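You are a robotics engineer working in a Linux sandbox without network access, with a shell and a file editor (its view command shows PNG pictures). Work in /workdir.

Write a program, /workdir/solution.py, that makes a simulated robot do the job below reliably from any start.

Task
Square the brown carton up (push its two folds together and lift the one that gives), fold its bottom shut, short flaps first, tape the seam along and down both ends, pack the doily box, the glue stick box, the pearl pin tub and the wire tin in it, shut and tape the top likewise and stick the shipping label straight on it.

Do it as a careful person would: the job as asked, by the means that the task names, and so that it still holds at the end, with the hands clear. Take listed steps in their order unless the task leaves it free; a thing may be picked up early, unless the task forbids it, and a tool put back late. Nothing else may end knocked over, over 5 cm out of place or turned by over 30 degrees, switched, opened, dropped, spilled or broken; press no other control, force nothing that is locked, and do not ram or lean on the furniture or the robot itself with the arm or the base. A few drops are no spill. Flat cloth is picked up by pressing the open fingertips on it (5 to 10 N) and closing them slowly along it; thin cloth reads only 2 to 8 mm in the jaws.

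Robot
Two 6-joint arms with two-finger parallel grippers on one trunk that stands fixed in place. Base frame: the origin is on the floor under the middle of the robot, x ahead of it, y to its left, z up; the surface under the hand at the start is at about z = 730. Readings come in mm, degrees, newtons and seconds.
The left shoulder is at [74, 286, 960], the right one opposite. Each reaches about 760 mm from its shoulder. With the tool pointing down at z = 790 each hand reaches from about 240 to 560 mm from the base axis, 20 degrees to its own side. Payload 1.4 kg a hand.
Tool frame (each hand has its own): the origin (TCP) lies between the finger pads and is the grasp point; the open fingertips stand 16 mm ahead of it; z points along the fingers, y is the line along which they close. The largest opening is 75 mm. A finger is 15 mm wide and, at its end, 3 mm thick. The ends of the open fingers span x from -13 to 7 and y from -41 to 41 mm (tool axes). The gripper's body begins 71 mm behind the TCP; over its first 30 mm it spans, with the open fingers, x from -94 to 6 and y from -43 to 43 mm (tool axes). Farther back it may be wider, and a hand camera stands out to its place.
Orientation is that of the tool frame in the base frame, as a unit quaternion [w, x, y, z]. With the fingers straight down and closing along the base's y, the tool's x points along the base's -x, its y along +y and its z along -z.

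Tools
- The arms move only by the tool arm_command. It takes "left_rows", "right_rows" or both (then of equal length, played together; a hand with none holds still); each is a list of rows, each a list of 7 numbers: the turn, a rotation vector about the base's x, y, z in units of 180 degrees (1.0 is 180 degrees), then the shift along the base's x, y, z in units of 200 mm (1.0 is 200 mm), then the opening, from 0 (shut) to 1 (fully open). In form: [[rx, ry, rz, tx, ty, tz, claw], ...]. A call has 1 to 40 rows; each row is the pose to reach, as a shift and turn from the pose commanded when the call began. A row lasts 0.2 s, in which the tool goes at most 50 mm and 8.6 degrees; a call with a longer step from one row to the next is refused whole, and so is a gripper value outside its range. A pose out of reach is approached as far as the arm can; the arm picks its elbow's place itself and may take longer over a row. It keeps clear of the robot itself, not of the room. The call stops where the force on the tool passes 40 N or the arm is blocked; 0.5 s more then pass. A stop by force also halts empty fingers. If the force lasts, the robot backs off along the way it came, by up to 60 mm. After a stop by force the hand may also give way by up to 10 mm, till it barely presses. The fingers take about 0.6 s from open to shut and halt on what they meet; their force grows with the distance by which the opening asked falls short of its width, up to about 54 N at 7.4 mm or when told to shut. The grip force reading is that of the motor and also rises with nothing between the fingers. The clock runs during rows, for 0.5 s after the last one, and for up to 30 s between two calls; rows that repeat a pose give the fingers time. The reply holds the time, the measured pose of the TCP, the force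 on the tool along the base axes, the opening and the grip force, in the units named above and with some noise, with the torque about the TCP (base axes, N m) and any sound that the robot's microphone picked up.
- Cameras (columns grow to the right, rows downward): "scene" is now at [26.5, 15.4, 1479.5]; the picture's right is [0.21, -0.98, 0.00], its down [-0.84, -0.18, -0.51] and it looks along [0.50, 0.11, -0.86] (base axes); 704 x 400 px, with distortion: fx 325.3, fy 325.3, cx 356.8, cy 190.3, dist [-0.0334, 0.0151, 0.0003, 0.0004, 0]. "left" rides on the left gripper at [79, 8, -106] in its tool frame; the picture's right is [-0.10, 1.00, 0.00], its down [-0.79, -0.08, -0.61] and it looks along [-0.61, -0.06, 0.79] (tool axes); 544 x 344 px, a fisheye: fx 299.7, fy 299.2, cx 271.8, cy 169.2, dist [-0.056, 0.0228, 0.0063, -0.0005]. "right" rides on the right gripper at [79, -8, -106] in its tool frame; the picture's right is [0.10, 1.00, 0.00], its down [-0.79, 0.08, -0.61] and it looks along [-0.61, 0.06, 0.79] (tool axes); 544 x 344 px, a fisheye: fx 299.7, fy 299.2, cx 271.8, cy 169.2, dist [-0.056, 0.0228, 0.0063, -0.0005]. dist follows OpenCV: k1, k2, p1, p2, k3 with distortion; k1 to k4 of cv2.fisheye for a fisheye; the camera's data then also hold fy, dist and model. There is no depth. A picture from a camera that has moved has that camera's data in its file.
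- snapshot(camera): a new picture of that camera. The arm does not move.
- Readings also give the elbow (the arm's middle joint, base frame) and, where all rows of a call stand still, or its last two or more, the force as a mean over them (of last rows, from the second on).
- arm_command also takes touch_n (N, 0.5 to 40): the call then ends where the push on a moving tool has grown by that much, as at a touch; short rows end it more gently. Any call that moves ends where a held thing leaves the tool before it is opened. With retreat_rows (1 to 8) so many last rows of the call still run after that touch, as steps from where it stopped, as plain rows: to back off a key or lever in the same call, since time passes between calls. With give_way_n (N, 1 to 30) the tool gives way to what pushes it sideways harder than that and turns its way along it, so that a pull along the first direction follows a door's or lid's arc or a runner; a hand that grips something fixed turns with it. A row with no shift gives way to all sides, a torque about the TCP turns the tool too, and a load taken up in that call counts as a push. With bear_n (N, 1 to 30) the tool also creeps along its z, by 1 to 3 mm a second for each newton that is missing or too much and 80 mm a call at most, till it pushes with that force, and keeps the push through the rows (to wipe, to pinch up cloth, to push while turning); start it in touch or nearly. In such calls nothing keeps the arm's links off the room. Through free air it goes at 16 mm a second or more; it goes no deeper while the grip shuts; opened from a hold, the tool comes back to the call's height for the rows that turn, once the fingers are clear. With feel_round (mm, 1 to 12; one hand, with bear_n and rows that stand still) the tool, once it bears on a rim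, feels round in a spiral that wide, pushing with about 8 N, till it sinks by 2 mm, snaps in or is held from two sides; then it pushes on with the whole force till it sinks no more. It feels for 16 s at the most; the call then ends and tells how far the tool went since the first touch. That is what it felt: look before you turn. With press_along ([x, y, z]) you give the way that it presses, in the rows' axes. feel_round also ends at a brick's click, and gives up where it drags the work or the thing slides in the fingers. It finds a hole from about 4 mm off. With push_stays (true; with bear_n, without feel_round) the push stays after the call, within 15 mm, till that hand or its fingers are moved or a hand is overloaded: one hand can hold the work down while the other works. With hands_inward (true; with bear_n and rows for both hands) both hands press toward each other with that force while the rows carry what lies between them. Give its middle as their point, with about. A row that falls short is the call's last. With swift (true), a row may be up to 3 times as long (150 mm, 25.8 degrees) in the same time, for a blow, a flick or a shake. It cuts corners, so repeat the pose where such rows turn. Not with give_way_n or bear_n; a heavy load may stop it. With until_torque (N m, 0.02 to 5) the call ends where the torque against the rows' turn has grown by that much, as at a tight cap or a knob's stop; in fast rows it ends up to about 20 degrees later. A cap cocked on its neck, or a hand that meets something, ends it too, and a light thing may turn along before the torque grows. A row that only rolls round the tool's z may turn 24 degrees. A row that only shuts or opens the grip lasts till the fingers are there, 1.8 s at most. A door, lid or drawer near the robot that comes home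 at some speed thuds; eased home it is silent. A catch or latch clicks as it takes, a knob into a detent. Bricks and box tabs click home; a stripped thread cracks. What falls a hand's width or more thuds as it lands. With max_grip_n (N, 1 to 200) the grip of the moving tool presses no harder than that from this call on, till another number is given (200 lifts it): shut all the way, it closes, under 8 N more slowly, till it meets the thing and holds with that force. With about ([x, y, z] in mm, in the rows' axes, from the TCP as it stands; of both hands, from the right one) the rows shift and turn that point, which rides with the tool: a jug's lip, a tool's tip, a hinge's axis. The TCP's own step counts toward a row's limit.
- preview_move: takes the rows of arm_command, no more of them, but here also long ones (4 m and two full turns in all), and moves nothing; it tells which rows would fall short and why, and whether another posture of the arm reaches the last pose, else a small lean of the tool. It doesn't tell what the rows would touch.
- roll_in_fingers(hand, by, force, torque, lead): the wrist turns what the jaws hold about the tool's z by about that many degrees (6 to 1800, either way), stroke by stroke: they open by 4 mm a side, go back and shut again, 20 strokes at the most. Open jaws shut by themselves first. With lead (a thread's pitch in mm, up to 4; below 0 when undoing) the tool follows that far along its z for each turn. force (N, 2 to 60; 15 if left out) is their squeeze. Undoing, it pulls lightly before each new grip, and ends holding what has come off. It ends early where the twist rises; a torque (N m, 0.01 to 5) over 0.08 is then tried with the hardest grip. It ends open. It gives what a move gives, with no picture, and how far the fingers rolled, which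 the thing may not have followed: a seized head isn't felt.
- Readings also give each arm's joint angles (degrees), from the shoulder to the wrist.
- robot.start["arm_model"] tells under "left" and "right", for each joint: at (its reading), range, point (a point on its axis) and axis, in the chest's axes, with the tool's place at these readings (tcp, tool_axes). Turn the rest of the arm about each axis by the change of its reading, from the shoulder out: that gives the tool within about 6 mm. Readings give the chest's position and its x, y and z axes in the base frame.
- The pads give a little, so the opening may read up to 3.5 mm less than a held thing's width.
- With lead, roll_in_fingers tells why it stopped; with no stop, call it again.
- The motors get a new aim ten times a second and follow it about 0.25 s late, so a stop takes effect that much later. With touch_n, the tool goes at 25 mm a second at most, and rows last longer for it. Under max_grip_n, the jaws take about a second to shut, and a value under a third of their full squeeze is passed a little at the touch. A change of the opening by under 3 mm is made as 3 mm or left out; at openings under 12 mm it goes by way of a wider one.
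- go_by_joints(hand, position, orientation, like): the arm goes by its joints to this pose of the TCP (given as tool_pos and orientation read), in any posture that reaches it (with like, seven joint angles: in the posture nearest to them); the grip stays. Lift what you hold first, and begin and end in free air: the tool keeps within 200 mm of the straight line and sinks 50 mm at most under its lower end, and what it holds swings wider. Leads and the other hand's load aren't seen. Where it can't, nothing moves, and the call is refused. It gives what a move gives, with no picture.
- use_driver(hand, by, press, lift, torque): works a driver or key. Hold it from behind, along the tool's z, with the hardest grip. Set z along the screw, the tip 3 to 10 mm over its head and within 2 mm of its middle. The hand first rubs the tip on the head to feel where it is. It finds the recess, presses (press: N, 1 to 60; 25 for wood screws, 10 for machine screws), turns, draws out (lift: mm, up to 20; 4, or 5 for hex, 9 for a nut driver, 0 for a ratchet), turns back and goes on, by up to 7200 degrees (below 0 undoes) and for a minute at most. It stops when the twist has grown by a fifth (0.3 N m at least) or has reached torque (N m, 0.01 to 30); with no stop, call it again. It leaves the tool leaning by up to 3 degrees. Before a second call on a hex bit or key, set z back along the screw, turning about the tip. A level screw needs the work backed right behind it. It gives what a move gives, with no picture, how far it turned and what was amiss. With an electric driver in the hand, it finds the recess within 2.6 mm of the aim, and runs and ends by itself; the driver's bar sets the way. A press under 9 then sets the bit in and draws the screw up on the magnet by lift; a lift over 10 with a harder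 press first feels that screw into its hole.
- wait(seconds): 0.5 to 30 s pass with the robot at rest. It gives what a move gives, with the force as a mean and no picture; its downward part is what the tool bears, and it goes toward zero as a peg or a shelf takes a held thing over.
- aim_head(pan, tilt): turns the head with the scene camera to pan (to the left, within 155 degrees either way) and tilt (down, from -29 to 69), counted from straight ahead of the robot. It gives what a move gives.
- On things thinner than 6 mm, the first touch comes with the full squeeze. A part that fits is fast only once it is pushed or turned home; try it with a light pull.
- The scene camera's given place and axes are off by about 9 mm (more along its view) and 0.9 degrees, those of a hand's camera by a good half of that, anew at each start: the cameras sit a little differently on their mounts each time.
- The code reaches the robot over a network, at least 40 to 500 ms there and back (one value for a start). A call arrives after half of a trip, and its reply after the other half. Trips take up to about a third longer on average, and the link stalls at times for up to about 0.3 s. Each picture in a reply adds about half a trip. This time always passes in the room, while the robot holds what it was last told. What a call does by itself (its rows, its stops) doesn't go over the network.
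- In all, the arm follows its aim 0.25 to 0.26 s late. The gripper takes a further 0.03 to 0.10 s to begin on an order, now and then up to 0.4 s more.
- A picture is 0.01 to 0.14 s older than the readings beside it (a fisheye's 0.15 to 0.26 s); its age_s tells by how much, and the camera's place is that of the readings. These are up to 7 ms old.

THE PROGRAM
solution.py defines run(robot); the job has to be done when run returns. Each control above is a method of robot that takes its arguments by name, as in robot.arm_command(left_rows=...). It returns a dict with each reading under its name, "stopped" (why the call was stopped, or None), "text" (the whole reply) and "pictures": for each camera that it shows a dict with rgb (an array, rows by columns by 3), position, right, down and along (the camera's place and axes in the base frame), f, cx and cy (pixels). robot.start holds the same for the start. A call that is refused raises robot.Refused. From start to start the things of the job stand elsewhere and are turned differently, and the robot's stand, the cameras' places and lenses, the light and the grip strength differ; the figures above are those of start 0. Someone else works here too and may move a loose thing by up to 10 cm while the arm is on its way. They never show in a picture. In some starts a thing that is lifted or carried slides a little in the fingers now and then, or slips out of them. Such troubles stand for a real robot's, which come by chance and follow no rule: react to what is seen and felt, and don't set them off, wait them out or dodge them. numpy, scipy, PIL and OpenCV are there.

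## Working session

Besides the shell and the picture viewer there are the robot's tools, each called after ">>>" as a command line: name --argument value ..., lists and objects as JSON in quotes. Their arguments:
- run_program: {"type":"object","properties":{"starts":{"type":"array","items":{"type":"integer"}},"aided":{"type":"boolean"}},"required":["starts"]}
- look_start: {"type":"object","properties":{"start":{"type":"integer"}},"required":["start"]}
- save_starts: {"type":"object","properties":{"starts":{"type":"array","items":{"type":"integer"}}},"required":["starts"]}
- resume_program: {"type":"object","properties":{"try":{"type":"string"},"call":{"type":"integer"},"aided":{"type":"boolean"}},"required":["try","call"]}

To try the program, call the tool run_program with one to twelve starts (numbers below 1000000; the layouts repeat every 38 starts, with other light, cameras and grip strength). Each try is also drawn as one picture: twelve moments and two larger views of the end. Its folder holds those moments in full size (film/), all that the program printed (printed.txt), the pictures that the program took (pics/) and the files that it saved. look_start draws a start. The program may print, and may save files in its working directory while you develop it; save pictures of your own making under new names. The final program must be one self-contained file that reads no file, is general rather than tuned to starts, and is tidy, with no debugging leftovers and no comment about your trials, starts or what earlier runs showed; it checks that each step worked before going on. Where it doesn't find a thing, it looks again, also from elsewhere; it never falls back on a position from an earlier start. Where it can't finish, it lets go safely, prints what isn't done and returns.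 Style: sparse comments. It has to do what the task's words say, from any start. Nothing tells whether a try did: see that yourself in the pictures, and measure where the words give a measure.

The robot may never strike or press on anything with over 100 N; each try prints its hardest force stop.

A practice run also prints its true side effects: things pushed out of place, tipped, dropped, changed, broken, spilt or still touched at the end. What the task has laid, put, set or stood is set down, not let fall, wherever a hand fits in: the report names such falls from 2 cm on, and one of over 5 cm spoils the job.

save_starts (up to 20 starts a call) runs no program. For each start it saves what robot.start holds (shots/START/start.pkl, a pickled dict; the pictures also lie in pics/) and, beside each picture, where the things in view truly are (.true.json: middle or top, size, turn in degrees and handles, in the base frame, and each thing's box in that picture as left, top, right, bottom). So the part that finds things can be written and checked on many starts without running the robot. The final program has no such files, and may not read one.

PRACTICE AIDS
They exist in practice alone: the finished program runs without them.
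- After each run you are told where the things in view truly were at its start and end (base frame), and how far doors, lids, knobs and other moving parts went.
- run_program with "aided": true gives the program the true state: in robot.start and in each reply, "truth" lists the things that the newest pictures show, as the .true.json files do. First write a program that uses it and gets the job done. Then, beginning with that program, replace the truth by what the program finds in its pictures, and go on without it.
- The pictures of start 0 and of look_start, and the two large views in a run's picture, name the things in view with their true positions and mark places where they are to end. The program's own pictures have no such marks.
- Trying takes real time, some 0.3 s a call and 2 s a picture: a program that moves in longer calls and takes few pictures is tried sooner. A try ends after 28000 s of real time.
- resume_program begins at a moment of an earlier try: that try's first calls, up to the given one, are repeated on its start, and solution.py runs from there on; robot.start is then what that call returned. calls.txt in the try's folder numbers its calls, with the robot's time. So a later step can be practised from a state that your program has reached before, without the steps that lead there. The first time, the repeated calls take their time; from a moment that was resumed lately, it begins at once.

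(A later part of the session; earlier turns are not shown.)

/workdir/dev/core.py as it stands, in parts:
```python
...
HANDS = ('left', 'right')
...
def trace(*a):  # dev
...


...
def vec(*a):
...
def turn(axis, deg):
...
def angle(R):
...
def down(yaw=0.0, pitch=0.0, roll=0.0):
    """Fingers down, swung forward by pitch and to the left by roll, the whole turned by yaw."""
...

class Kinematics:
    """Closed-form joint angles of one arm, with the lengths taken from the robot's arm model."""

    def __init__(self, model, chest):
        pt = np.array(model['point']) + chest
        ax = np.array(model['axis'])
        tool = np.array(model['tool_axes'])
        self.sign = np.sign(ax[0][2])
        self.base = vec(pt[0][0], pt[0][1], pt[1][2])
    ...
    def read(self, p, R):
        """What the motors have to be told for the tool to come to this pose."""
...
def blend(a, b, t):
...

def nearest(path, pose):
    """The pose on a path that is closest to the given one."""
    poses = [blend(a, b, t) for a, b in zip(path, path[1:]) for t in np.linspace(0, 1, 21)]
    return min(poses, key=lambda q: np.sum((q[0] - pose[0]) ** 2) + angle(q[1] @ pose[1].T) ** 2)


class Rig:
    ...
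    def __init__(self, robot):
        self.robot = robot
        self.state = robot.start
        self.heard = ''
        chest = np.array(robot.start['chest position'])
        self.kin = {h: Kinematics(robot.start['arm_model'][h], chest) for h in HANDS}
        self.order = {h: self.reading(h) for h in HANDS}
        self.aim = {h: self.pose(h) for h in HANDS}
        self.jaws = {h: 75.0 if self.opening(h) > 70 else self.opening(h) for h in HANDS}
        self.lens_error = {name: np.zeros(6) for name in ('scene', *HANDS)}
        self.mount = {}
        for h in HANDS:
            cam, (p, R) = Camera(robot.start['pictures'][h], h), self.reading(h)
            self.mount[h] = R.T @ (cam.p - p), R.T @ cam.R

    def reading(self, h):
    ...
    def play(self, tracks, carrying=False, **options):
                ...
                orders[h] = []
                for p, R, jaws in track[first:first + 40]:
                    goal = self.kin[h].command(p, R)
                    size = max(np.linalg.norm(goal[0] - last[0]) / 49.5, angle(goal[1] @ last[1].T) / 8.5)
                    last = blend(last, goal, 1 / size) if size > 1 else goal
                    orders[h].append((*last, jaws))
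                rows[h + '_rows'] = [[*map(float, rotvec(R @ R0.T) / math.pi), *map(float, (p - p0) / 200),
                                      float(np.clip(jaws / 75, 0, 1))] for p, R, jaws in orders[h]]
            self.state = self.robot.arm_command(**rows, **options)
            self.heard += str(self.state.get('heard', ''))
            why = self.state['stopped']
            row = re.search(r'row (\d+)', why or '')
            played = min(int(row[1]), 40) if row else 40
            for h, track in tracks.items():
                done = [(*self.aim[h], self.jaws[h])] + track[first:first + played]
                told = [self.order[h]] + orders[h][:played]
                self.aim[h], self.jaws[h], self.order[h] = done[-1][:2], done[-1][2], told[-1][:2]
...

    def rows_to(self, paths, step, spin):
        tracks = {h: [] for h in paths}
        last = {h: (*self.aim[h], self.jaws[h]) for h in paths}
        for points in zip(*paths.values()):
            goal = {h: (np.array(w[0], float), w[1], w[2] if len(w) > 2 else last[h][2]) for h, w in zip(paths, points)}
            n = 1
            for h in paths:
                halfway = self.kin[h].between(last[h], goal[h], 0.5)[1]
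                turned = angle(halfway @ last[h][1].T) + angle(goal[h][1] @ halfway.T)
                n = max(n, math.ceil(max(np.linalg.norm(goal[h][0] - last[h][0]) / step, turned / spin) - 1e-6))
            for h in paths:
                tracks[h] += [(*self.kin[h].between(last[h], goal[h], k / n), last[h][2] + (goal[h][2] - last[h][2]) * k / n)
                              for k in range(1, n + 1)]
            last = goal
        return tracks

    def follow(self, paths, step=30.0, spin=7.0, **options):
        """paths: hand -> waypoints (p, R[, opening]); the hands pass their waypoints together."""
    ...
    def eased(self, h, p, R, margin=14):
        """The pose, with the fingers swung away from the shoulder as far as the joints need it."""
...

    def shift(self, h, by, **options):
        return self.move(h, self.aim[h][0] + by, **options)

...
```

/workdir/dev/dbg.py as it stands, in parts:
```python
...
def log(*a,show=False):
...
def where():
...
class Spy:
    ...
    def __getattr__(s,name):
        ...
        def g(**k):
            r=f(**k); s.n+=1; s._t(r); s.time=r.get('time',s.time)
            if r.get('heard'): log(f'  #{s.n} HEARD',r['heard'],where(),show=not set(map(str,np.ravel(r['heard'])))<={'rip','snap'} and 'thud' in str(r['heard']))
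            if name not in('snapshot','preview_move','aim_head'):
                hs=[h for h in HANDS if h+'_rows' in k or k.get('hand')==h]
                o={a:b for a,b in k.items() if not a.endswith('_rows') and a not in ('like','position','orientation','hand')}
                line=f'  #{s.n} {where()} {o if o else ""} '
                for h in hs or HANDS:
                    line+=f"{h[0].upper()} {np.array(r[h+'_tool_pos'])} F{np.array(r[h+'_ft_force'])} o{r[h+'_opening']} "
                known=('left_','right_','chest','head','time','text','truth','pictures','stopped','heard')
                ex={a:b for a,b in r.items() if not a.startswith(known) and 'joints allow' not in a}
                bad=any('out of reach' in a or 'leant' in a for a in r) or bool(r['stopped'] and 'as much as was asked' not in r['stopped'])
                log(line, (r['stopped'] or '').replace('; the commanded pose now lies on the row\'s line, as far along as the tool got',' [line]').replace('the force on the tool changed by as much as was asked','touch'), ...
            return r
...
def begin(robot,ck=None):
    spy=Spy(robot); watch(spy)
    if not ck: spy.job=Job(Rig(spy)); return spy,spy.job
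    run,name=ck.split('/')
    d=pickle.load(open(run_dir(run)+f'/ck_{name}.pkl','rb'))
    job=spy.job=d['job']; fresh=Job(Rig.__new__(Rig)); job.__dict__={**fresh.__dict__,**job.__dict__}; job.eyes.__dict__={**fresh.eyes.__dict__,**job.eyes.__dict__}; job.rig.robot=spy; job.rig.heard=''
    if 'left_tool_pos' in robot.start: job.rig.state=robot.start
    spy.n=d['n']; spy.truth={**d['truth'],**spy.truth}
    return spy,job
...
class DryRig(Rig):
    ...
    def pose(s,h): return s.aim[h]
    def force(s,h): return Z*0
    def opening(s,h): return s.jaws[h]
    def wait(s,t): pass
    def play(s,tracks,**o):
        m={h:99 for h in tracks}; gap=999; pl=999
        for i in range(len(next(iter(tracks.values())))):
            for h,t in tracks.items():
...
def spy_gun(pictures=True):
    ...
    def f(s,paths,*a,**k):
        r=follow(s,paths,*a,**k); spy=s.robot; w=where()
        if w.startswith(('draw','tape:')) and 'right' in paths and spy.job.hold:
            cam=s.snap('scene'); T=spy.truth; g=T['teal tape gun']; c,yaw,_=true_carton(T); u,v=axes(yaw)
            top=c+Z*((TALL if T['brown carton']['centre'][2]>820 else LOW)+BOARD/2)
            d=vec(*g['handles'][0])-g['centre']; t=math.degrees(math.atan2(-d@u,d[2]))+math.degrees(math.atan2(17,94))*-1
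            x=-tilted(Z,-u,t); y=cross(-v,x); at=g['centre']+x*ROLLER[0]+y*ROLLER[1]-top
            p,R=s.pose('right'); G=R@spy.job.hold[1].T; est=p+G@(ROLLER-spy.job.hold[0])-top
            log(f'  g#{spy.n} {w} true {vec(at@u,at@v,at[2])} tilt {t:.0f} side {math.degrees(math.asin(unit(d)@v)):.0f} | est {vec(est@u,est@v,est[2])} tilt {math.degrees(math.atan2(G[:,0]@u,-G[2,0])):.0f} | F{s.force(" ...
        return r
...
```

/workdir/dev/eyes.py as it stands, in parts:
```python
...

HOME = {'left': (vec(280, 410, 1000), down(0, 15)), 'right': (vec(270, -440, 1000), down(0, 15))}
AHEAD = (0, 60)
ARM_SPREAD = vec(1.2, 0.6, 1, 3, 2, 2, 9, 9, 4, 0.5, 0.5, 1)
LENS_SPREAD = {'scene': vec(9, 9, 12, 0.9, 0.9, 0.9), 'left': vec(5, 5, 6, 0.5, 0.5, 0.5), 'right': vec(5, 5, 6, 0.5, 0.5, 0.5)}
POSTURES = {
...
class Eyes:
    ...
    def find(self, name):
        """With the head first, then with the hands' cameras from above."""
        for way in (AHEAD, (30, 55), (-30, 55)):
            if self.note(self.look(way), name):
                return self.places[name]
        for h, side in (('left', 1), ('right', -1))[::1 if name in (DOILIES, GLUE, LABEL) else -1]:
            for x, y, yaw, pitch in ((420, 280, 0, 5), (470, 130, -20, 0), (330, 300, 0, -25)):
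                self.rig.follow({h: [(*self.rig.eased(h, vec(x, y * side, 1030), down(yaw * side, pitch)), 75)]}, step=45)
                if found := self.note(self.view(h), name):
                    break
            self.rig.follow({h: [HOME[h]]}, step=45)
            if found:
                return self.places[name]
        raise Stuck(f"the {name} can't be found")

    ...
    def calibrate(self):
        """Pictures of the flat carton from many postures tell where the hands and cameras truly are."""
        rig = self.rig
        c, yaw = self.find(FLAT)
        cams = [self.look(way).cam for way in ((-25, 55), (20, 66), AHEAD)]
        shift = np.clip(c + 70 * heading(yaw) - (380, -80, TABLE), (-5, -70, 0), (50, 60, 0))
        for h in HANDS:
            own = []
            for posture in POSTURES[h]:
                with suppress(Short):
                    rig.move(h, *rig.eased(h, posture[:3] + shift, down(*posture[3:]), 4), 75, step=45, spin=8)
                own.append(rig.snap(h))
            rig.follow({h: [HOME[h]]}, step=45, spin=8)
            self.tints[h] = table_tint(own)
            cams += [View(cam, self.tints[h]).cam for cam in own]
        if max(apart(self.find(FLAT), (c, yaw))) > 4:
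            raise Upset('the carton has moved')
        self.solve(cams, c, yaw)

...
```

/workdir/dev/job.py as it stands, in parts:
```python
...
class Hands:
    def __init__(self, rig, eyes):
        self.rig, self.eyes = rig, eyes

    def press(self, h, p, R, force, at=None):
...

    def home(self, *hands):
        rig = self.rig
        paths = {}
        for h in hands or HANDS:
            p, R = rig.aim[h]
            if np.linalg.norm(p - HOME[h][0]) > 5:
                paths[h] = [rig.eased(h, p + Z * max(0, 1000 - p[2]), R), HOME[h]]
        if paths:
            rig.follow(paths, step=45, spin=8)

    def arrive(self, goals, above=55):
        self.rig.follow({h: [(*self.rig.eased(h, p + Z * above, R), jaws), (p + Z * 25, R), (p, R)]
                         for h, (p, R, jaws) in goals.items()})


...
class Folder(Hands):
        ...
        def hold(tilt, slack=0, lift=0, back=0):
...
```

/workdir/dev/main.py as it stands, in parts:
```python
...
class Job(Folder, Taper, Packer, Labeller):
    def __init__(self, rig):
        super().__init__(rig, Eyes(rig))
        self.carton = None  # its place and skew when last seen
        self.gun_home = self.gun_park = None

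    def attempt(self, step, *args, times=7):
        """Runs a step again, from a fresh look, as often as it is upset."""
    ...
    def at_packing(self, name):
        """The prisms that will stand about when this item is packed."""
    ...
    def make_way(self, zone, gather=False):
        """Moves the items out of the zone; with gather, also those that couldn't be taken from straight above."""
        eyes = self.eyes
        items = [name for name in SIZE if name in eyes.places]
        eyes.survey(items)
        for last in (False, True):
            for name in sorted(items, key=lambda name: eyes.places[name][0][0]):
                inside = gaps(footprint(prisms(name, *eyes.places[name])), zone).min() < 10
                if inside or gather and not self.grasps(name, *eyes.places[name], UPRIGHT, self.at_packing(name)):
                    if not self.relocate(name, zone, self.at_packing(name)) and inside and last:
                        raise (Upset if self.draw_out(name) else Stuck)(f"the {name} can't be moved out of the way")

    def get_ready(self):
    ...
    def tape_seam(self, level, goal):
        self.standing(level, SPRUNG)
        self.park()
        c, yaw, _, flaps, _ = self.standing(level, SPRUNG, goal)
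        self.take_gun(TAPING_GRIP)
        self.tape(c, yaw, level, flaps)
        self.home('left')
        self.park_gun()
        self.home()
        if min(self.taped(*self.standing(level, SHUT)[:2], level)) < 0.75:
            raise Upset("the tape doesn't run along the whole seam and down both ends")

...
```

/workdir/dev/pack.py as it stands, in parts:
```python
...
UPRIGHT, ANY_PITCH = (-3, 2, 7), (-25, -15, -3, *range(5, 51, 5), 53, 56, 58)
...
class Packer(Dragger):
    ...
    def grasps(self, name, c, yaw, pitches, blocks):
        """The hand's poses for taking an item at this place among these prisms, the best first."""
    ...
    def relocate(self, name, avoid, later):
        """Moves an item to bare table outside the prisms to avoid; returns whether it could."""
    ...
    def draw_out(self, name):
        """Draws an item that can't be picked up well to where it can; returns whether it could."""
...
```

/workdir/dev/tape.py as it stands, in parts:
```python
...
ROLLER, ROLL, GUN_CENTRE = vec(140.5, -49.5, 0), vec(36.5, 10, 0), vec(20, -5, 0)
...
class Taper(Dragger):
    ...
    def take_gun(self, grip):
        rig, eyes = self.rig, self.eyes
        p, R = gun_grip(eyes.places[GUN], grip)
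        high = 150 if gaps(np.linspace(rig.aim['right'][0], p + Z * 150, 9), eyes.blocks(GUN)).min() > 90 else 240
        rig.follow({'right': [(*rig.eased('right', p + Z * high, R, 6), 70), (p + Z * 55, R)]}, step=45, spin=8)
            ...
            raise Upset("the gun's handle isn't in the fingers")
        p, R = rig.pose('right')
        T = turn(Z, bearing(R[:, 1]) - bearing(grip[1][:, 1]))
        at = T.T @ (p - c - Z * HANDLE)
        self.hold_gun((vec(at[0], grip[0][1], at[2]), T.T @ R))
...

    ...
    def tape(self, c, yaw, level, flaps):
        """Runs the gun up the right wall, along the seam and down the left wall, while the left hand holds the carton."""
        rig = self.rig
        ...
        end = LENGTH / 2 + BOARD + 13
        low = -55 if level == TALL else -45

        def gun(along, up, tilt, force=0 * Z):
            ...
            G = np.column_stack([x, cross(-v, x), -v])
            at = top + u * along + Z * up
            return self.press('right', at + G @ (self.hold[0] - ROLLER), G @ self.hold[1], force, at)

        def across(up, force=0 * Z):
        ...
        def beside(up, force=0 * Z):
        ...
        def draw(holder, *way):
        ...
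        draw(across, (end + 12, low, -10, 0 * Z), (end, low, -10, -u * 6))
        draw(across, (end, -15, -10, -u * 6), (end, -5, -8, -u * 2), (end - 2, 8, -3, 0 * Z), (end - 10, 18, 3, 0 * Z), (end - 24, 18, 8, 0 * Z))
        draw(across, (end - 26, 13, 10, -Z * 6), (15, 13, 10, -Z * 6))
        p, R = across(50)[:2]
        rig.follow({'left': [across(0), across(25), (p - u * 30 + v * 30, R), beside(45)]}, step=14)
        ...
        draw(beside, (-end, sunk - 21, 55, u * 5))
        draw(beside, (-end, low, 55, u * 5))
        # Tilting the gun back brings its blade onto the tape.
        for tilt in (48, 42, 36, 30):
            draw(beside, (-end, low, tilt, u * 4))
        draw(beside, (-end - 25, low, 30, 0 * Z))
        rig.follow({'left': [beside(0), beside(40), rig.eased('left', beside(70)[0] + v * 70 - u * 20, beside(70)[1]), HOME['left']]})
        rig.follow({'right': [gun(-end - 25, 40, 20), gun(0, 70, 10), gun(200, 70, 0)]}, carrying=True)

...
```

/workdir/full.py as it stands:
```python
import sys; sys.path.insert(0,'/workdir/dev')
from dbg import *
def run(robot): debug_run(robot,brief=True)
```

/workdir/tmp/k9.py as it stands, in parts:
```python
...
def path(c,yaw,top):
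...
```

```bash
cd /workdir/dev; python3 - <<'E'
s=open('core.py').read()
old=s[s.index("            self.state = self.robot.arm_command(**rows, **options)"):s.index("    def rows_to")]
new='''            lead = {h: self.order[h][0] - self.reading(h)[0] for h in tracks}
            self.state = self.robot.arm_command(**rows, **options)
            short = [text for key, text in self.state.items() if 'out of reach' in key]
            why = self.state['stopped'] or ' '.join(short)
            touched = 'as much as was asked' in why
            row = re.search(r'row (\\d+)', why)
            played = min(int(row[1]), 40) if row else 40
            for h, track in tracks.items():
                done = [(*self.aim[h], self.jaws[h])] + track[first:first + played]
                told = [self.order[h]] + orders[h][:played]
                self.aim[h], self.jaws[h], self.order[h] = done[-1][:2], done[-1][2], told[-1][:2]
                if why:
                    by, back = (0, -4) if touched else (lead[h], -2)
                    self.aim[h], self.order[h] = nearest(done[back:], *self.pose(h), by), nearest(told[back:], *self.reading(h), by)
            for h in HANDS:
                if 'now the measured one' in why and h + ' hand' in why:
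                    self.aim[h], self.order[h] = self.pose(h), self.reading(h)
            if touched:
                return True
            miss = re.search(r'short by ([\\d.]+) mm', why)
            if not why:
                first += 40
            elif stops < 6 and (float(miss[1]) < 10 if miss else 'held thing left' in why and not carrying):
                rest = {h: track[min(first + played, count) - (not miss):] for h, track in tracks.items()}
                if not all(rest.values()):
                    break
                onward = self.rows_to({h: track[:1] for h, track in rest.items()}, 20.0, 6.0)
                tracks = {h: onward[h] + rest[h][1:] for h in rest}
                first, count, stops = 0, len(next(iter(tracks.values()))), stops + 1
            else:
                raise (Short if short else Upset)(why)
        return False

'''
s=s.replace(old,new)
s=s.replace('''def nearest(path, pose):
    """The pose on a path that is closest to the given one."""
    poses = [blend(a, b, t) for a, b in zip(path, path[1:]) for t in np.linspace(0, 1, 21)]
    return min(poses, key=lambda q: np.sum((q[0] - pose[0]) ** 2) + angle(q[1] @ pose[1].T) ** 2)
''','''def nearest(path, p, R, by):
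    """The pose on a path that is closest to the given one, shifted by so much."""
    poses = [blend(a, b, t) for a, b in zip(path, path[1:]) for t in np.linspace(0, 1, 21)]
    return min(poses, key=lambda q: np.sum((q[0] - p - by) ** 2) + angle(q[1] @ R.T) ** 2)
''')
s=s.replace("        self.heard = ''\n","")
s=s.replace('''    def shift(self, h, by, **options):''','''    def home(self, *hands):
        """Brings the hands out of the way, and pins their commanded poses there, which stops have left uncertain."""
        away = [h for h in hands or HANDS if np.linalg.norm(self.aim[h][0] - HOME[h][0]) > 5]
        if away:
            self.follow({h: [self.eased(h, p + Z * max(0, 1000 - p[2]), R), HOME[h]] for h in away for p, R in [self.aim[h]]},
                        step=45, spin=8)
        for h in away:
            p, R = self.order[h]
            with suppress(self.robot.Refused):
                self.state = self.robot.go_by_joints(hand=h, position=p.tolist(), like=self.state[h + '_joint angles'],
                                                     orientation=np.roll(Rot.from_matrix(R).as_quat(), 1).tolist())

    def shift(self, h, by, **options):''')
s=s.replace('''class Kinematics:''','''HOME = {'left': (vec(280, 410, 1000), down(0, 15)), 'right': (vec(270, -440, 1000), down(0, 15))}


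class Kinematics:''')
open('core.py','w').write(s)

s=open('eyes.py').read()
s=s.replace("HOME = {'left': (vec(280, 410, 1000), down(0, 15)), 'right': (vec(270, -440, 1000), down(0, 15))}\n","")
s=s.replace("self.rig.follow({h: [HOME[h]]}, step=45)","self.rig.home(h)")
s=s.replace("rig.follow({h: [HOME[h]]}, step=45, spin=8)","rig.home(h)")
open('eyes.py','w').write(s)

s=open('job.py').read()
old=s[s.index("    def home(self, *hands):"):s.index("    def arrive")]
s=s.replace(old,"")
s=s.replace("        self.rig, self.eyes = rig, eyes\n","        self.rig, self.eyes, self.home = rig, eyes, rig.home\n")
open('job.py','w').write(s)

s=open('tape.py').read()
s=s.replace("""            at = top + u * along + Z * up
            return self.press('right', at + G @ (self.hold[0] - ROLLER), G @ self.hold[1], force, at)
""","""            at = top + u * (along + np.interp(along, (-end, end), (0.4, 1)) * offset) + Z * up
            return self.press('right', at + G @ (self.hold[0] - ROLLER), G @ self.hold[1], force, at)

        def roller():
            p, R = rig.pose('right')
            return turn(Z, -yaw) @ (p + R @ self.hold[1].T @ (ROLLER - self.hold[0]) - top)
""")
s=s.replace("""        low = -55 if level == TALL else -45
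""","""        low, offset = -55 if level == TALL else -45, 0.0
""")
old=s[s.index("        draw(across, (end, -15, -10"):s.index("        p, R = across(50)[:2]")]
new='''        offset = np.clip(roller()[0] + 5 - end, -14, 8)  # the wall tells where the roller truly is
        trace('wall', roller(), rig.force('right') @ u)
        draw(across, (end, -15, -10, -u * 6), (end, -5, -8, -u * 2), (end - 2, 8, -3, 0 * Z), (end - 10, 18, 3, 0 * Z))
        for inward in (30, 46):
            draw(across, (end - inward + 8, 18, 6, 0 * Z), (end - inward, 18, 8, 0 * Z), (end - inward - 2, 13, 10, -Z * 6))
            trace('top', roller(), rig.force('right'))
            if roller()[2] > 3:
                break
        draw(across, (15, 13, 10, -Z * 6))
'''
s=s.replace(old,new)
s=s.replace("""        p, R = rig.pose('right')
        low += (sunk := np.clip((p + R @ self.hold[1].T @ (ROLLER - self.hold[0]) - top)[2] - 11, -8, 8))
""","""        low += (sunk := np.clip(roller()[2] - 11, -8, 8))
""")
s=s.replace("""        draw(beside, (-end, low, 55, u * 5))
""","""        draw(beside, (-end, low, 55, u * 5))
        trace('left wall', roller(), rig.force('right') @ u, sunk)
""")
s=s.replace("""        rig.follow({'left': [beside(0), beside(40), rig.eased('left', beside(70)[0] + v * 70 - u * 20, beside(70)[1]), HOME['left']]})
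""","""        rig.follow({'left': [beside(0), beside(40), rig.eased('left', beside(70)[0] + v * 70 - u * 20, beside(70)[1])]})
        self.home('left')
""")
open('tape.py','w').write(s)

s=open('main.py').read()
s=s.replace("""        self.tape(c, yaw, level, flaps)
        self.home('left')
""","""        self.tape(c, yaw, level, flaps)
""")
s=s.replace("""        self.gun_home = self.gun_park = None
""","""        self.gun_home = self.gun_park = None
        self.gathered = set()
""")
s=s.replace("""                if inside or gather and not self.grasps(name, *eyes.places[name], UPRIGHT, self.at_packing(name)):
                    if not self.relocate(name, zone, self.at_packing(name)) and inside and last:
                        raise (Upset if self.draw_out(name) else Stuck)(f"the {name} can't be moved out of the way")
""","""                if inside or gather and name not in self.gathered and not self.grasps(name, *eyes.places[name], UPRIGHT, self.at_packing(name)):
                    if self.relocate(name, zone, self.at_packing(name)):
                        self.gathered.add(name)
                    elif inside and last:
                        raise (Upset if self.draw_out(name) else Stuck)(f"the {name} can't be moved out of the way")
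""")
open('main.py','w').write(s)

s=open('dbg.py').read()
s=s.replace("job.rig.robot=spy; job.rig.heard=''","job.rig.robot=spy; job.home=job.rig.home; job.rig.heard=''")
s=s.replace("""{s.heard}',show=True); s.heard=''""","""',show=True)""")
s=s.replace("    def wait(s,t): pass\n","    def wait(s,t): pass\n    def home(s,*hands):\n        for h in hands or HANDS: s.follow({h:[s.eased(h,s.aim[h][0]+Z*max(0,1000-s.aim[h][0][2]),s.aim[h][1]),HOME[h]]})\n")
s=s.replace("if name not in('snapshot','preview_move','aim_head'):","if name=='go_by_joints':\n                h=k['hand']; d=np.array(r[h+'_tool_pos'])-s.last[h+'_tool_pos']\n                if np.abs(d).max()>4: log(f'  #{s.n} anchor {h} moved {d}',where())\n            elif name not in('snapshot','preview_move','aim_head'):\n                s.last=r")
open('dbg.py','w').write(s)
E
grep -n "HOME" *.py | grep -v dbg; sed -n '/def __getattr__/,/return g/p' dbg.py | head -12; cp ../full.py ../solution.py
```

```text
core.py:90:HOME = {'left': (vec(280, 410, 1000), down(0, 15)), 'right': (vec(270, -440, 1000), down(0, 15))}
core.py:446:        away = [h for h in hands or HANDS if np.linalg.norm(self.aim[h][0] - HOME[h][0]) > 5]
core.py:448:            self.follow({h: [self.eased(h, p + Z * max(0, 1000 - p[2]), R), HOME[h]] for h in away for p, R in [self.aim[h]]},
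    def __getattr__(s,name):
        f=getattr(s.r,name)
        def g(**k):
            r=f(**k); s.n+=1; s._t(r); s.time=r.get('time',s.time)
            if r.get('heard'): log(f'  #{s.n} HEARD',r['heard'],where(),show=not set(map(str,np.ravel(r['heard'])))<={'rip','snap'} and 'thud' in str(r['heard']))
            if name=='go_by_joints':
                h=k['hand']; d=np.array(r[h+'_tool_pos'])-s.last[h+'_tool_pos']
                if np.abs(d).max()>4: log(f'  #{s.n} anchor {h} moved {d}',where())
            elif name not in('snapshot','preview_move','aim_head'):
                s.last=r
                hs=[h for h in HANDS if h+'_rows' in k or k.get('hand')==h]
                o={a:b for a,b in k.items() if not a.endswith('_rows') and a not in ('like','position','orientation','hand')}
```

>>> run_program --starts '[3,14,17,18]' --aided true

```text
start 3: the program ran to its end; ended at 1030 s after 557 calls; force stops 0; side effects: none; picture: runs/110_start3/film.png
truly, at the start (base frame, mm): doily box middle [642.0, 86.0, 746.0], turned -51.0 degrees; brown carton inside top [388.0, 114.0, 803.0], turned -124.0 degrees; glue stick box middle [723.0, 376.0, 741.0], turned -149.0 degrees; pearl pin tub middle [433.0, -229.0, 747.0], turned -12.0 degrees; wire tin middle [445.0, -408.0, 743.0], turned 155.0 degrees; shipping label middle [781.0, 204.0, 805.0], turned -135.0 degrees; brown carton left bottom flap middle [374.0, 160.0, 738.0], turned to 0.0 degrees (shut 90.0, open 0.0); brown carton front bottom flap middle [354.0, 137.0, 732.0], turned to 0.0 degrees (shut 90.0, open 0.0); brown carton left wall middle [438.0, 117.0, 738.0], turned to 2.0 degrees (shut 90.0, open 0.0); brown carton back bottom flap middle [275.0, 21.0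, 741.0], turned to 0.0 degrees (shut 90.0, open 0.0); teal tape gun middle [215.0, -301.0, 759.0], turned -24.0 degrees; brown carton left top flap middle [502.0, 73.0, 738.0], turned to 0.0 degrees (shut 90.0, open 0.0); brown carton front top flap middle [488.0, 46.0, 732.0], turned to 0.0 degrees (shut 90.0, open 0.0); brown carton back wall middle [343.0, -24.0, 741.0], turned to 178.0 degrees (shut 90.0, open 0.0); brown carton right bottom flap middle [262.0, -6.0, 734.0], turned to -0.0 degrees (shut 90.0, open 0.0); brown carton right wall middle [326.0, -49.0, 734.0], turned to 2.0 degrees (shut 90.0, open 0.0)
truly, at the end (base frame, mm): brown carton middle [478.0, -7.0, 777.0], turned -49.0 degrees; brown carton inside top [424.0, -54.0, 738.0], turned -49.0 degrees; shipping label middle [406.0, -67.0, 825.0], turned -138.0 degrees; teal tape gun middle [369.0, -419.0, 759.0], turned 55.0 degrees; brown carton back wall middle [375.0, -106.0, 777.0], turned to 92.7 degrees (shut 90.0, open 0.0); brown carton back top flap middle [402.0, -83.0, 823.0], turned to 90.1 degrees (shut 90.0, open 0.0); brown carton right top flap middle [469.0, -107.0, 819.0], turned to 89.9 degrees (shut 90.0, open 0.0); brown carton right wall middle [494.0, -133.0, 777.0], turned to 87.3 degrees (shut 90.0, open 0.0)
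truly, parts that move: brown carton left bottom flap turns from 90 (shut) to 0 (open) degrees: 0 at the start, -5.2 to 97.9 on the way, 89.7 at the end; brown carton front bottom flap turns from 90 (shut) to 0 (open) degrees: 0 at the start, 0 to 90.4 on the way, 90 at the end; brown carton left wall turns from 90 (shut) to 0 (open) degrees: 2 at the start, 2 to 135 on the way, 87.3 at the end; brown carton back bottom flap turns from 90 (shut) to 0 (open) degrees: 0 at the start, -1.3 to 90.3 on the way, 90 at the end; brown carton left top flap turns from 90 (shut) to 0 (open) degrees: 0 at the start, -5.7 to 96.5 on the way, 89.9 at the end; brown carton front top flap turns from 90 (shut) to 0 (open) degrees: 0 at the start, -1.3 to 90.4 on the way, 90.2 at the end; brown carton back wall turns from 90 (shut) to 0 (open) degrees: 178 at the start, 45 to 178 on the way, 92.7 at the end; brown carton right bottom flap turns from 90 (shut) to 0 (open) degrees: -0 at the start, -0 to 161.2 on the way, 89.7 at the end
  #156 shut:292<shut_flaps:147  L [379.5  17.  916.4] F[-0.6  0.   1.6] o0.0 R [318.7 -48.2 899.2] F[1.8 1.4 1.8] o71.8  stopped in row 3 (right hand): the held thing left the tool; the commanded pose is now the measured one 
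@296 taped [1.0, 1.0, 1.0] 0.3s
@521 taped [1.0, 1.0, 1.0] 0.3s
@557 label_seen [16.88, 1.0] 0.1s
== done call 557 t1030 c[478, -7, 777] y-49 t90 bbf=90 btf=90 fbf=90 ftf=90 lbf=90 ltf=90 lw=87 rbf=90 rtf=90 | doily -23,-8,23 y4 t0 | glue -10,48,18 y8 t0 | pearl 2,-1,56 y-19 t0 | wire -53,-6,52 y-49 t0 | shipping -5,-22,95 y-89 t0

start 14: the program ran to its end; ended at 961 s after 556 calls; force stops 0; side effects: none; picture: runs/110_start14/film.png
truly, at the start (base frame, mm): brown carton middle [391.0, 30.0, 732.0], turned -103.0 degrees; doily box middle [601.0, 160.0, 746.0], turned 122.0 degrees; brown carton inside top [352.0, 39.0, 803.0], turned -103.0 degrees; glue stick box middle [646.0, 314.0, 741.0], turned 145.0 degrees; pearl pin tub middle [481.0, -271.0, 747.0], turned -106.0 degrees; wire tin middle [466.0, -406.0, 743.0], turned 82.0 degrees; shipping label middle [776.0, 184.0, 805.0], turned -132.0 degrees; brown carton back bottom flap middle [279.0, -87.0, 741.0], turned to 0.0 degrees (shut 90.0, open 0.0); brown carton back wall middle [358.0, -106.0, 741.0], turned to 178.0 degrees (shut 90.0, open 0.0); brown carton front bottom flap middle [312.0, 49.0, 732.0], turned to 0.0 degrees (shut 90.0, open 0.0); brown carton back top flap middle [437.0, -125.0, 741.0], turned to 0.0 degrees (shut 90.0, open 0.0); brown carton left bottom flap middle [323.0, 77.0, 738.0], turned to 0.0 degrees (shut 90.0, open 0.0); brown carton left wall middle [398.0, 59.0, 738.0], turned to 2.0 degrees (shut 90.0, open 0.0); teal tape gun middle [216.0, -301.0, 759.0], turned -22.0 degrees; brown carton front top flap middle [470.0, 11.0, 732.0], turned to 0.0 degrees (shut 90.0, open 0.0); brown carton left top flap middle [473.0, 41.0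, 738.0], turned to 0.0 degrees (shut 90.0, open 0.0)
truly, at the end (base frame, mm): brown carton middle [479.0, -13.0, 777.0], turned -50.0 degrees; brown carton inside top [424.0, -59.0, 738.0], turned -50.0 degrees; shipping label middle [409.0, -72.0, 825.0], turned -139.0 degrees; teal tape gun middle [409.0, -342.0, 759.0], turned 55.0 degrees; brown carton back wall middle [374.0, -110.0, 777.0], turned to 92.7 degrees (shut 90.0, open 0.0); brown carton back top flap middle [401.0, -87.0, 823.0], turned to 90.2 degrees (shut 90.0, open 0.0); brown carton right top flap middle [468.0, -113.0, 819.0], turned to 89.9 degrees (shut 90.0, open 0.0); brown carton right wall middle [492.0, -139.0, 777.0], turned to 87.3 degrees (shut 90.0, open 0.0)
truly, parts that move: brown carton back bottom flap turns from 90 (shut) to 0 (open) degrees: 0 at the start, -1.3 to 90.3 on the way, 90 at the end; brown carton back wall turns from 90 (shut) to 0 (open) degrees: 178 at the start, 45 to 178 on the way, 92.7 at the end; brown carton front bottom flap turns from 90 (shut) to 0 (open) degrees: 0 at the start, -0.2 to 90.4 on the way, 90 at the end; brown carton back top flap turns from 90 (shut) to 0 (open) degrees: 0 at the start, -1.8 to 90.3 on the way, 90.2 at the end; brown carton left bottom flap turns from 90 (shut) to 0 (open) degrees: 0 at the start, -4.8 to 98.1 on the way, 89.7 at the end; brown carton left wall turns from 90 (shut) to 0 (open) degrees: 2 at the start, 2 to 135 on the way, 87.3 at the end; brown carton front top flap turns from 90 (shut) to 0 (open) degrees: 0 at the start, -2.4 to 90.3 on the way, 90.2 at the end; brown carton left top flap turns from 90 (shut) to 0 (open) degrees: 0 at the start, -5.1 to 95.7 on the way, 89.9 at the end
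  #156 shut:292<shut_flaps:147  L [376.4   6.3 932.9] F[ 0.1 -0.9  1.7] o0.0 R [318.3 -51.9 900.4] F[0.8 1.  2.4] o72.0  stopped in row 3 (right hand): the held thing left the tool; the commanded pose is now the measured one 
!! #198 Upset the doily box has moved confirm:122<take:43
@308 taped [1.0, 1.0, 1.0] 0.3s
@522 taped [1.0, 1.0, 1.0] 0.2s
@556 label_seen [12.81, 1.0] 0.1s
== done call 556 t960 c[479, -13, 777] y-50 t90 bbf=90 btf=90 fbf=90 ftf=90 lbf=90 ltf=90 lw=87 rbf=90 rtf=90 | doily -24,-8,23 y2 t0 | glue -17,48,18 y7 t0 | pearl 1,-2,56 y-16 t0 | wire -55,-6,52 y-66 t0 | shipping -3,-20,95 y-89 t0

start 17: the program ran to its end; ended at 1017 s after 533 calls; force stops 0; side effects: none; picture: runs/110_start17/film.png
truly, at the start (base frame, mm): brown carton middle [326.0, -56.0, 732.0], turned -95.0 degrees; doily box middle [404.0, 209.0, 746.0], turned 165.0 degrees; brown carton inside top [286.0, -53.0, 803.0], turned -95.0 degrees; glue stick box middle [352.0, 323.0, 741.0], turned 35.0 degrees; pearl pin tub middle [585.0, -191.0, 747.0], turned -76.0 degrees; wire tin middle [650.0, -298.0, 743.0], turned -76.0 degrees; shipping label middle [537.0, 341.0, 805.0], turned -106.0 degrees; teal tape gun middle [426.0, -393.0, 759.0], turned 20.0 degrees; brown carton left wall middle [328.0, -26.0, 738.0], turned to 2.0 degrees (shut 90.0, open 0.0); brown carton left bottom flap middle [251.0, -19.0, 738.0], turned to 0.0 degrees (shut 90.0, open 0.0); brown carton left top flap middle [406.0, -32.0, 738.0], turned to 0.0 degrees (shut 90.0, open 0.0); brown carton front bottom flap middle [245.0, -49.0, 732.0], turned to 0.0 degrees (shut 90.0, open 0.0); brown carton front top flap middle [407.0, -62.0, 732.0], turned to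 0.0 degrees (shut 90.0, open 0.0); brown carton right top flap middle [389.0, -232.0, 734.0], turned to -0.0 degrees (shut 90.0, open 0.0); brown carton right wall middle [312.0, -225.0, 734.0], turned to 2.0 degrees (shut 90.0, open 0.0); brown carton right bottom flap middle [235.0, -219.0, 734.0], turned to -0.0 degrees (shut 90.0, open 0.0)
truly, at the end (base frame, mm): brown carton middle [480.0, -13.0, 777.0], turned -53.0 degrees; shipping label middle [408.0, -66.0, 826.0], turned -142.0 degrees; doily ruffle middle [214.0, 574.0, 769.0], turned 31.0 degrees; ribbon bow middle [320.0, 595.0, 762.0], turned 101.0 degrees; doily ruffle middle [132.0, 558.0, 769.0], turned -16.0 degrees; teal tape gun middle [425.0, -394.0, 759.0], turned 19.0 degrees; pick board middle [206.0, 617.0, 743.0], turned -79.0 degrees; doily ruffle middle [198.0, 659.0, 769.0], turned -110.0 degrees; doily ruffle middle [280.0, 675.0, 769.0], turned -63.0 degrees; label feeder middle [562.0, 334.0, 767.0], turned -106.0 degrees; brown carton back wall middle [368.0, -104.0, 777.0], turned to 92.7 degrees (shut 90.0, open 0.0); brown carton back top flap middle [397.0, -83.0, 823.0], turned to 90.1 degrees (shut 90.0, open 0.0); brown carton right top flap middle [462.0, -112.0, 819.0], turned to 90.4 degrees (shut 90.0, open 0.0); brown carton right wall middle [485.0, -140.0, 777.0], turned to 87.3 degrees (shut 90.0, open 0.0); brown carton left wall middle [363.0, 23.0, 777.0], turned to 87.3 degrees (shut 90.0, open 0.0)
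truly, parts that move: brown carton left wall turns from 90 (shut) to 0 (open) degrees: 2 at the start, 2 to 135 on the way, 87.3 at the end; brown carton left bottom flap turns from 90 (shut) to 0 (open) degrees: 0 at the start, -5.1 to 97.5 on the way, 89.7 at the end; brown carton left top flap turns from 90 (shut) to 0 (open) degrees: 0 at the start, -5.5 to 95.9 on the way, 89.8 at the end; brown carton front bottom flap turns from 90 (shut) to 0 (open) degrees: 0 at the start, -0.3 to 90.5 on the way, 90 at the end; brown carton front top flap turns from 90 (shut) to 0 (open) degrees: 0 at the start, -1.3 to 90.4 on the way, 90.2 at the end; brown carton right top flap turns from 90 (shut) to 0 (open) degrees: -0 at the start, -0.3 to 160.8 on the way, 90.4 at the end; brown carton right wall turns from 90 (shut) to 0 (open) degrees: 2 at the start, 2 to 92.5 on the way, 87.3 at the end; brown carton right bottom flap turns from 90 (shut) to 0 (open) degrees: -0 at the start, -0 to 161.3 on the way, 89.7 at the end
  #158 shut:292<shut_flaps:147  L [377.6  -0.4 932.6] F[-0.5  1.7  2. ] o0.0 R [315.7 -54.4 906.3] F[ 0.1 -0.1  0.7] o71.5  stopped in row 3 (right hand): the held thing left the tool; the commanded pose is now the measured one 
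@269 taped [1.0, 1.0, 1.0] 0.2s
  #415 fold:229<shut:290  L [404.8   0.4 866.2] F[-1.8  1.7  3.7] o0.0 R [345.4 -48.2 827.2] F[ 0.1 -0.4  2. ] o72.0  stopped in row 3 (right hand): the held thing left the tool; the commanded pose is now the measured one 
@484 taped [1.0, 1.0, 1.0] 0.2s
@533 label_seen [-9.84, 1.0] 0.1s
== done call 533 t1016 c[480, -13, 777] y-53 t90 bbf=90 btf=90 fbf=90 ftf=90 lbf=90 ltf=90 lw=87 rbf=90 rtf=90 | doily -22,-7,23 y5 t0 | glue -23,52,18 y9 t3 | pearl 3,0,56 y9 t0 | wire -56,-6,52 y79 t0 | shipping -4,-18,96 y-89 t0

start 18: the program ran to its end; ended at 1028 s after 559 calls; force stops 0; side effects: none; picture: runs/110_start18/film.png
truly, at the start (base frame, mm): brown carton middle [345.0, -151.0, 732.0], turned -86.0 degrees; doily box middle [376.0, 83.0, 746.0], turned 55.0 degrees; brown carton inside top [306.0, -154.0, 803.0], turned -86.0 degrees; glue stick box middle [221.0, 193.0, 741.0], turned 18.0 degrees; pearl pin tub middle [570.0, -269.0, 747.0], turned -36.0 degrees; wire tin middle [655.0, -322.0, 743.0], turned -121.0 degrees; shipping label middle [506.0, 264.0, 805.0], turned -94.0 degrees; ribbon bow middle [320.0, 524.0, 762.0], turned 101.0 degrees; doily ruffle middle [214.0, 504.0, 769.0], turned 31.0 degrees; doily ruffle middle [280.0, 604.0, 769.0], turned -63.0 degrees; brown carton back bottom flap middle [274.0, -296.0, 741.0], turned to 0.0 degrees (shut 90.0, open 0.0); brown carton back wall middle [355.0, -290.0, 741.0], turned to 178.0 degrees (shut 90.0, open 0.0); doily ruffle middle [198.0, 588.0, 769.0], turned -110.0 degrees; pick board middle [206.0, 546.0, 743.0], turned -79.0 degrees; brown carton front bottom flap middle [264.0, -157.0, 732.0], turned to 0.0 degrees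 (shut 90.0, open 0.0); brown carton left bottom flap middle [266.0, -126.0, 738.0], turned to 0.0 degrees (shut 90.0, open 0.0)
truly, at the end (base frame, mm): brown carton middle [473.0, -2.0, 777.0], turned -50.0 degrees; shipping label middle [401.0, -59.0, 825.0], turned -138.0 degrees; doily ruffle middle [214.0, 504.0, 769.0], turned 31.0 degrees; ribbon bow middle [320.0, 524.0, 762.0], turned 101.0 degrees; doily ruffle middle [132.0, 488.0, 769.0], turned -16.0 degrees; doily ruffle middle [280.0, 604.0, 769.0], turned -63.0 degrees; doily ruffle middle [198.0, 588.0, 769.0], turned -110.0 degrees; pick board middle [206.0, 546.0, 743.0], turned -79.0 degrees; teal tape gun middle [442.0, -474.0, 759.0], turned 26.0 degrees; doily ruffle middle [115.0, 572.0, 769.0], turned -157.0 degrees; label feeder middle [532.0, 263.0, 767.0], turned -94.0 degrees; brown carton back wall middle [367.0, -99.0, 777.0], turned to 92.7 degrees (shut 90.0, open 0.0); brown carton back top flap middle [394.0, -76.0, 823.0], turned to 90.1 degrees (shut 90.0, open 0.0); brown carton right top flap middle [461.0, -102.0, 819.0], turned to 90.4 degrees (shut 90.0, open 0.0); brown carton right wall middle [485.0, -129.0, 777.0], turned to 87.3 degrees (shut 90.0, open 0.0)
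truly, parts that move: brown carton back bottom flap turns from 90 (shut) to 0 (open) degrees: 0 at the start, -1.3 to 90.4 on the way, 90 at the end; brown carton back wall turns from 90 (shut) to 0 (open) degrees: 178 at the start, 45 to 178 on the way, 92.7 at the end; brown carton front bottom flap turns from 90 (shut) to 0 (open) degrees: 0 at the start, -0.4 to 90.5 on the way, 90 at the end; brown carton left bottom flap turns from 90 (shut) to 0 (open) degrees: 0 at the start, -5.4 to 97.5 on the way, 89.7 at the end; brown carton back top flap turns from 90 (shut) to 0 (open) degrees: 0 at the start, -2.6 to 90.4 on the way, 90.1 at the end; brown carton left wall turns from 90 (shut) to 0 (open) degrees: 2 at the start, 2 to 135 on the way, 87.3 at the end; brown carton left top flap turns from 90 (shut) to 0 (open) degrees: 0 at the start, -5.4 to 95.9 on the way, 89.8 at the end; brown carton front top flap turns from 90 (shut) to 0 (open) degrees: 0 at the start, -1.3 to 90.3 on the way, 90.2 at the end
!! #99 Upset the carton's fold didn't rise square_up:174<square:129
@295 taped [1.0, 1.0, 1.0] 0.3s
@510 taped [1.0, 1.0, 1.0] 0.3s
@559 label_seen [-19.69, 1.0] 0.1s
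== done call 559 t1027 c[473, -2, 777] y-50 t90 bbf=90 btf=90 fbf=90 ftf=90 lbf=90 ltf=90 lw=87 rbf=90 rtf=90 | doily -17,-5,23 y5 t0 | glue -6,53,18 y5 t0 | pearl 5,-1,56 y57 t0 | wire -52,-6,52 y7 t0 | shipping -6,-20,95 y-88 t0
```

```bash
cd /workdir; ls; wc -l dev/*.py; cat solution.py; ls runs | tail -12
```

```text
dev
dev_bak_100
dev_bak_106
full.py
old
pics
runs
shots
solution.py
start0
tmp
   470 dev/core.py
   250 dev/dbg.py
   199 dev/eyes.py
    16 dev/hm.py
   337 dev/job.py
   288 dev/main.py
     9 dev/mask.py
    23 dev/montage.py
    24 dev/overlay.py
   258 dev/pack.py
    76 dev/room.py
    13 dev/see.py
   211 dev/shapes.py
    15 dev/t_kin.py
     6 dev/t_views.py
   216 dev/tape.py
    31 dev/truecam.py
   138 dev/vision.py
    18 dev/walls.py
  2598 total
import sys; sys.path.insert(0,'/workdir/dev')
from dbg import *
def run(robot): debug_run(robot,brief=True)
107_start0
107_start1
107_start14
107_start15
107_start16
107_start3
108_start14
109_start14
110_start14
110_start17
110_start18
110_start3
```

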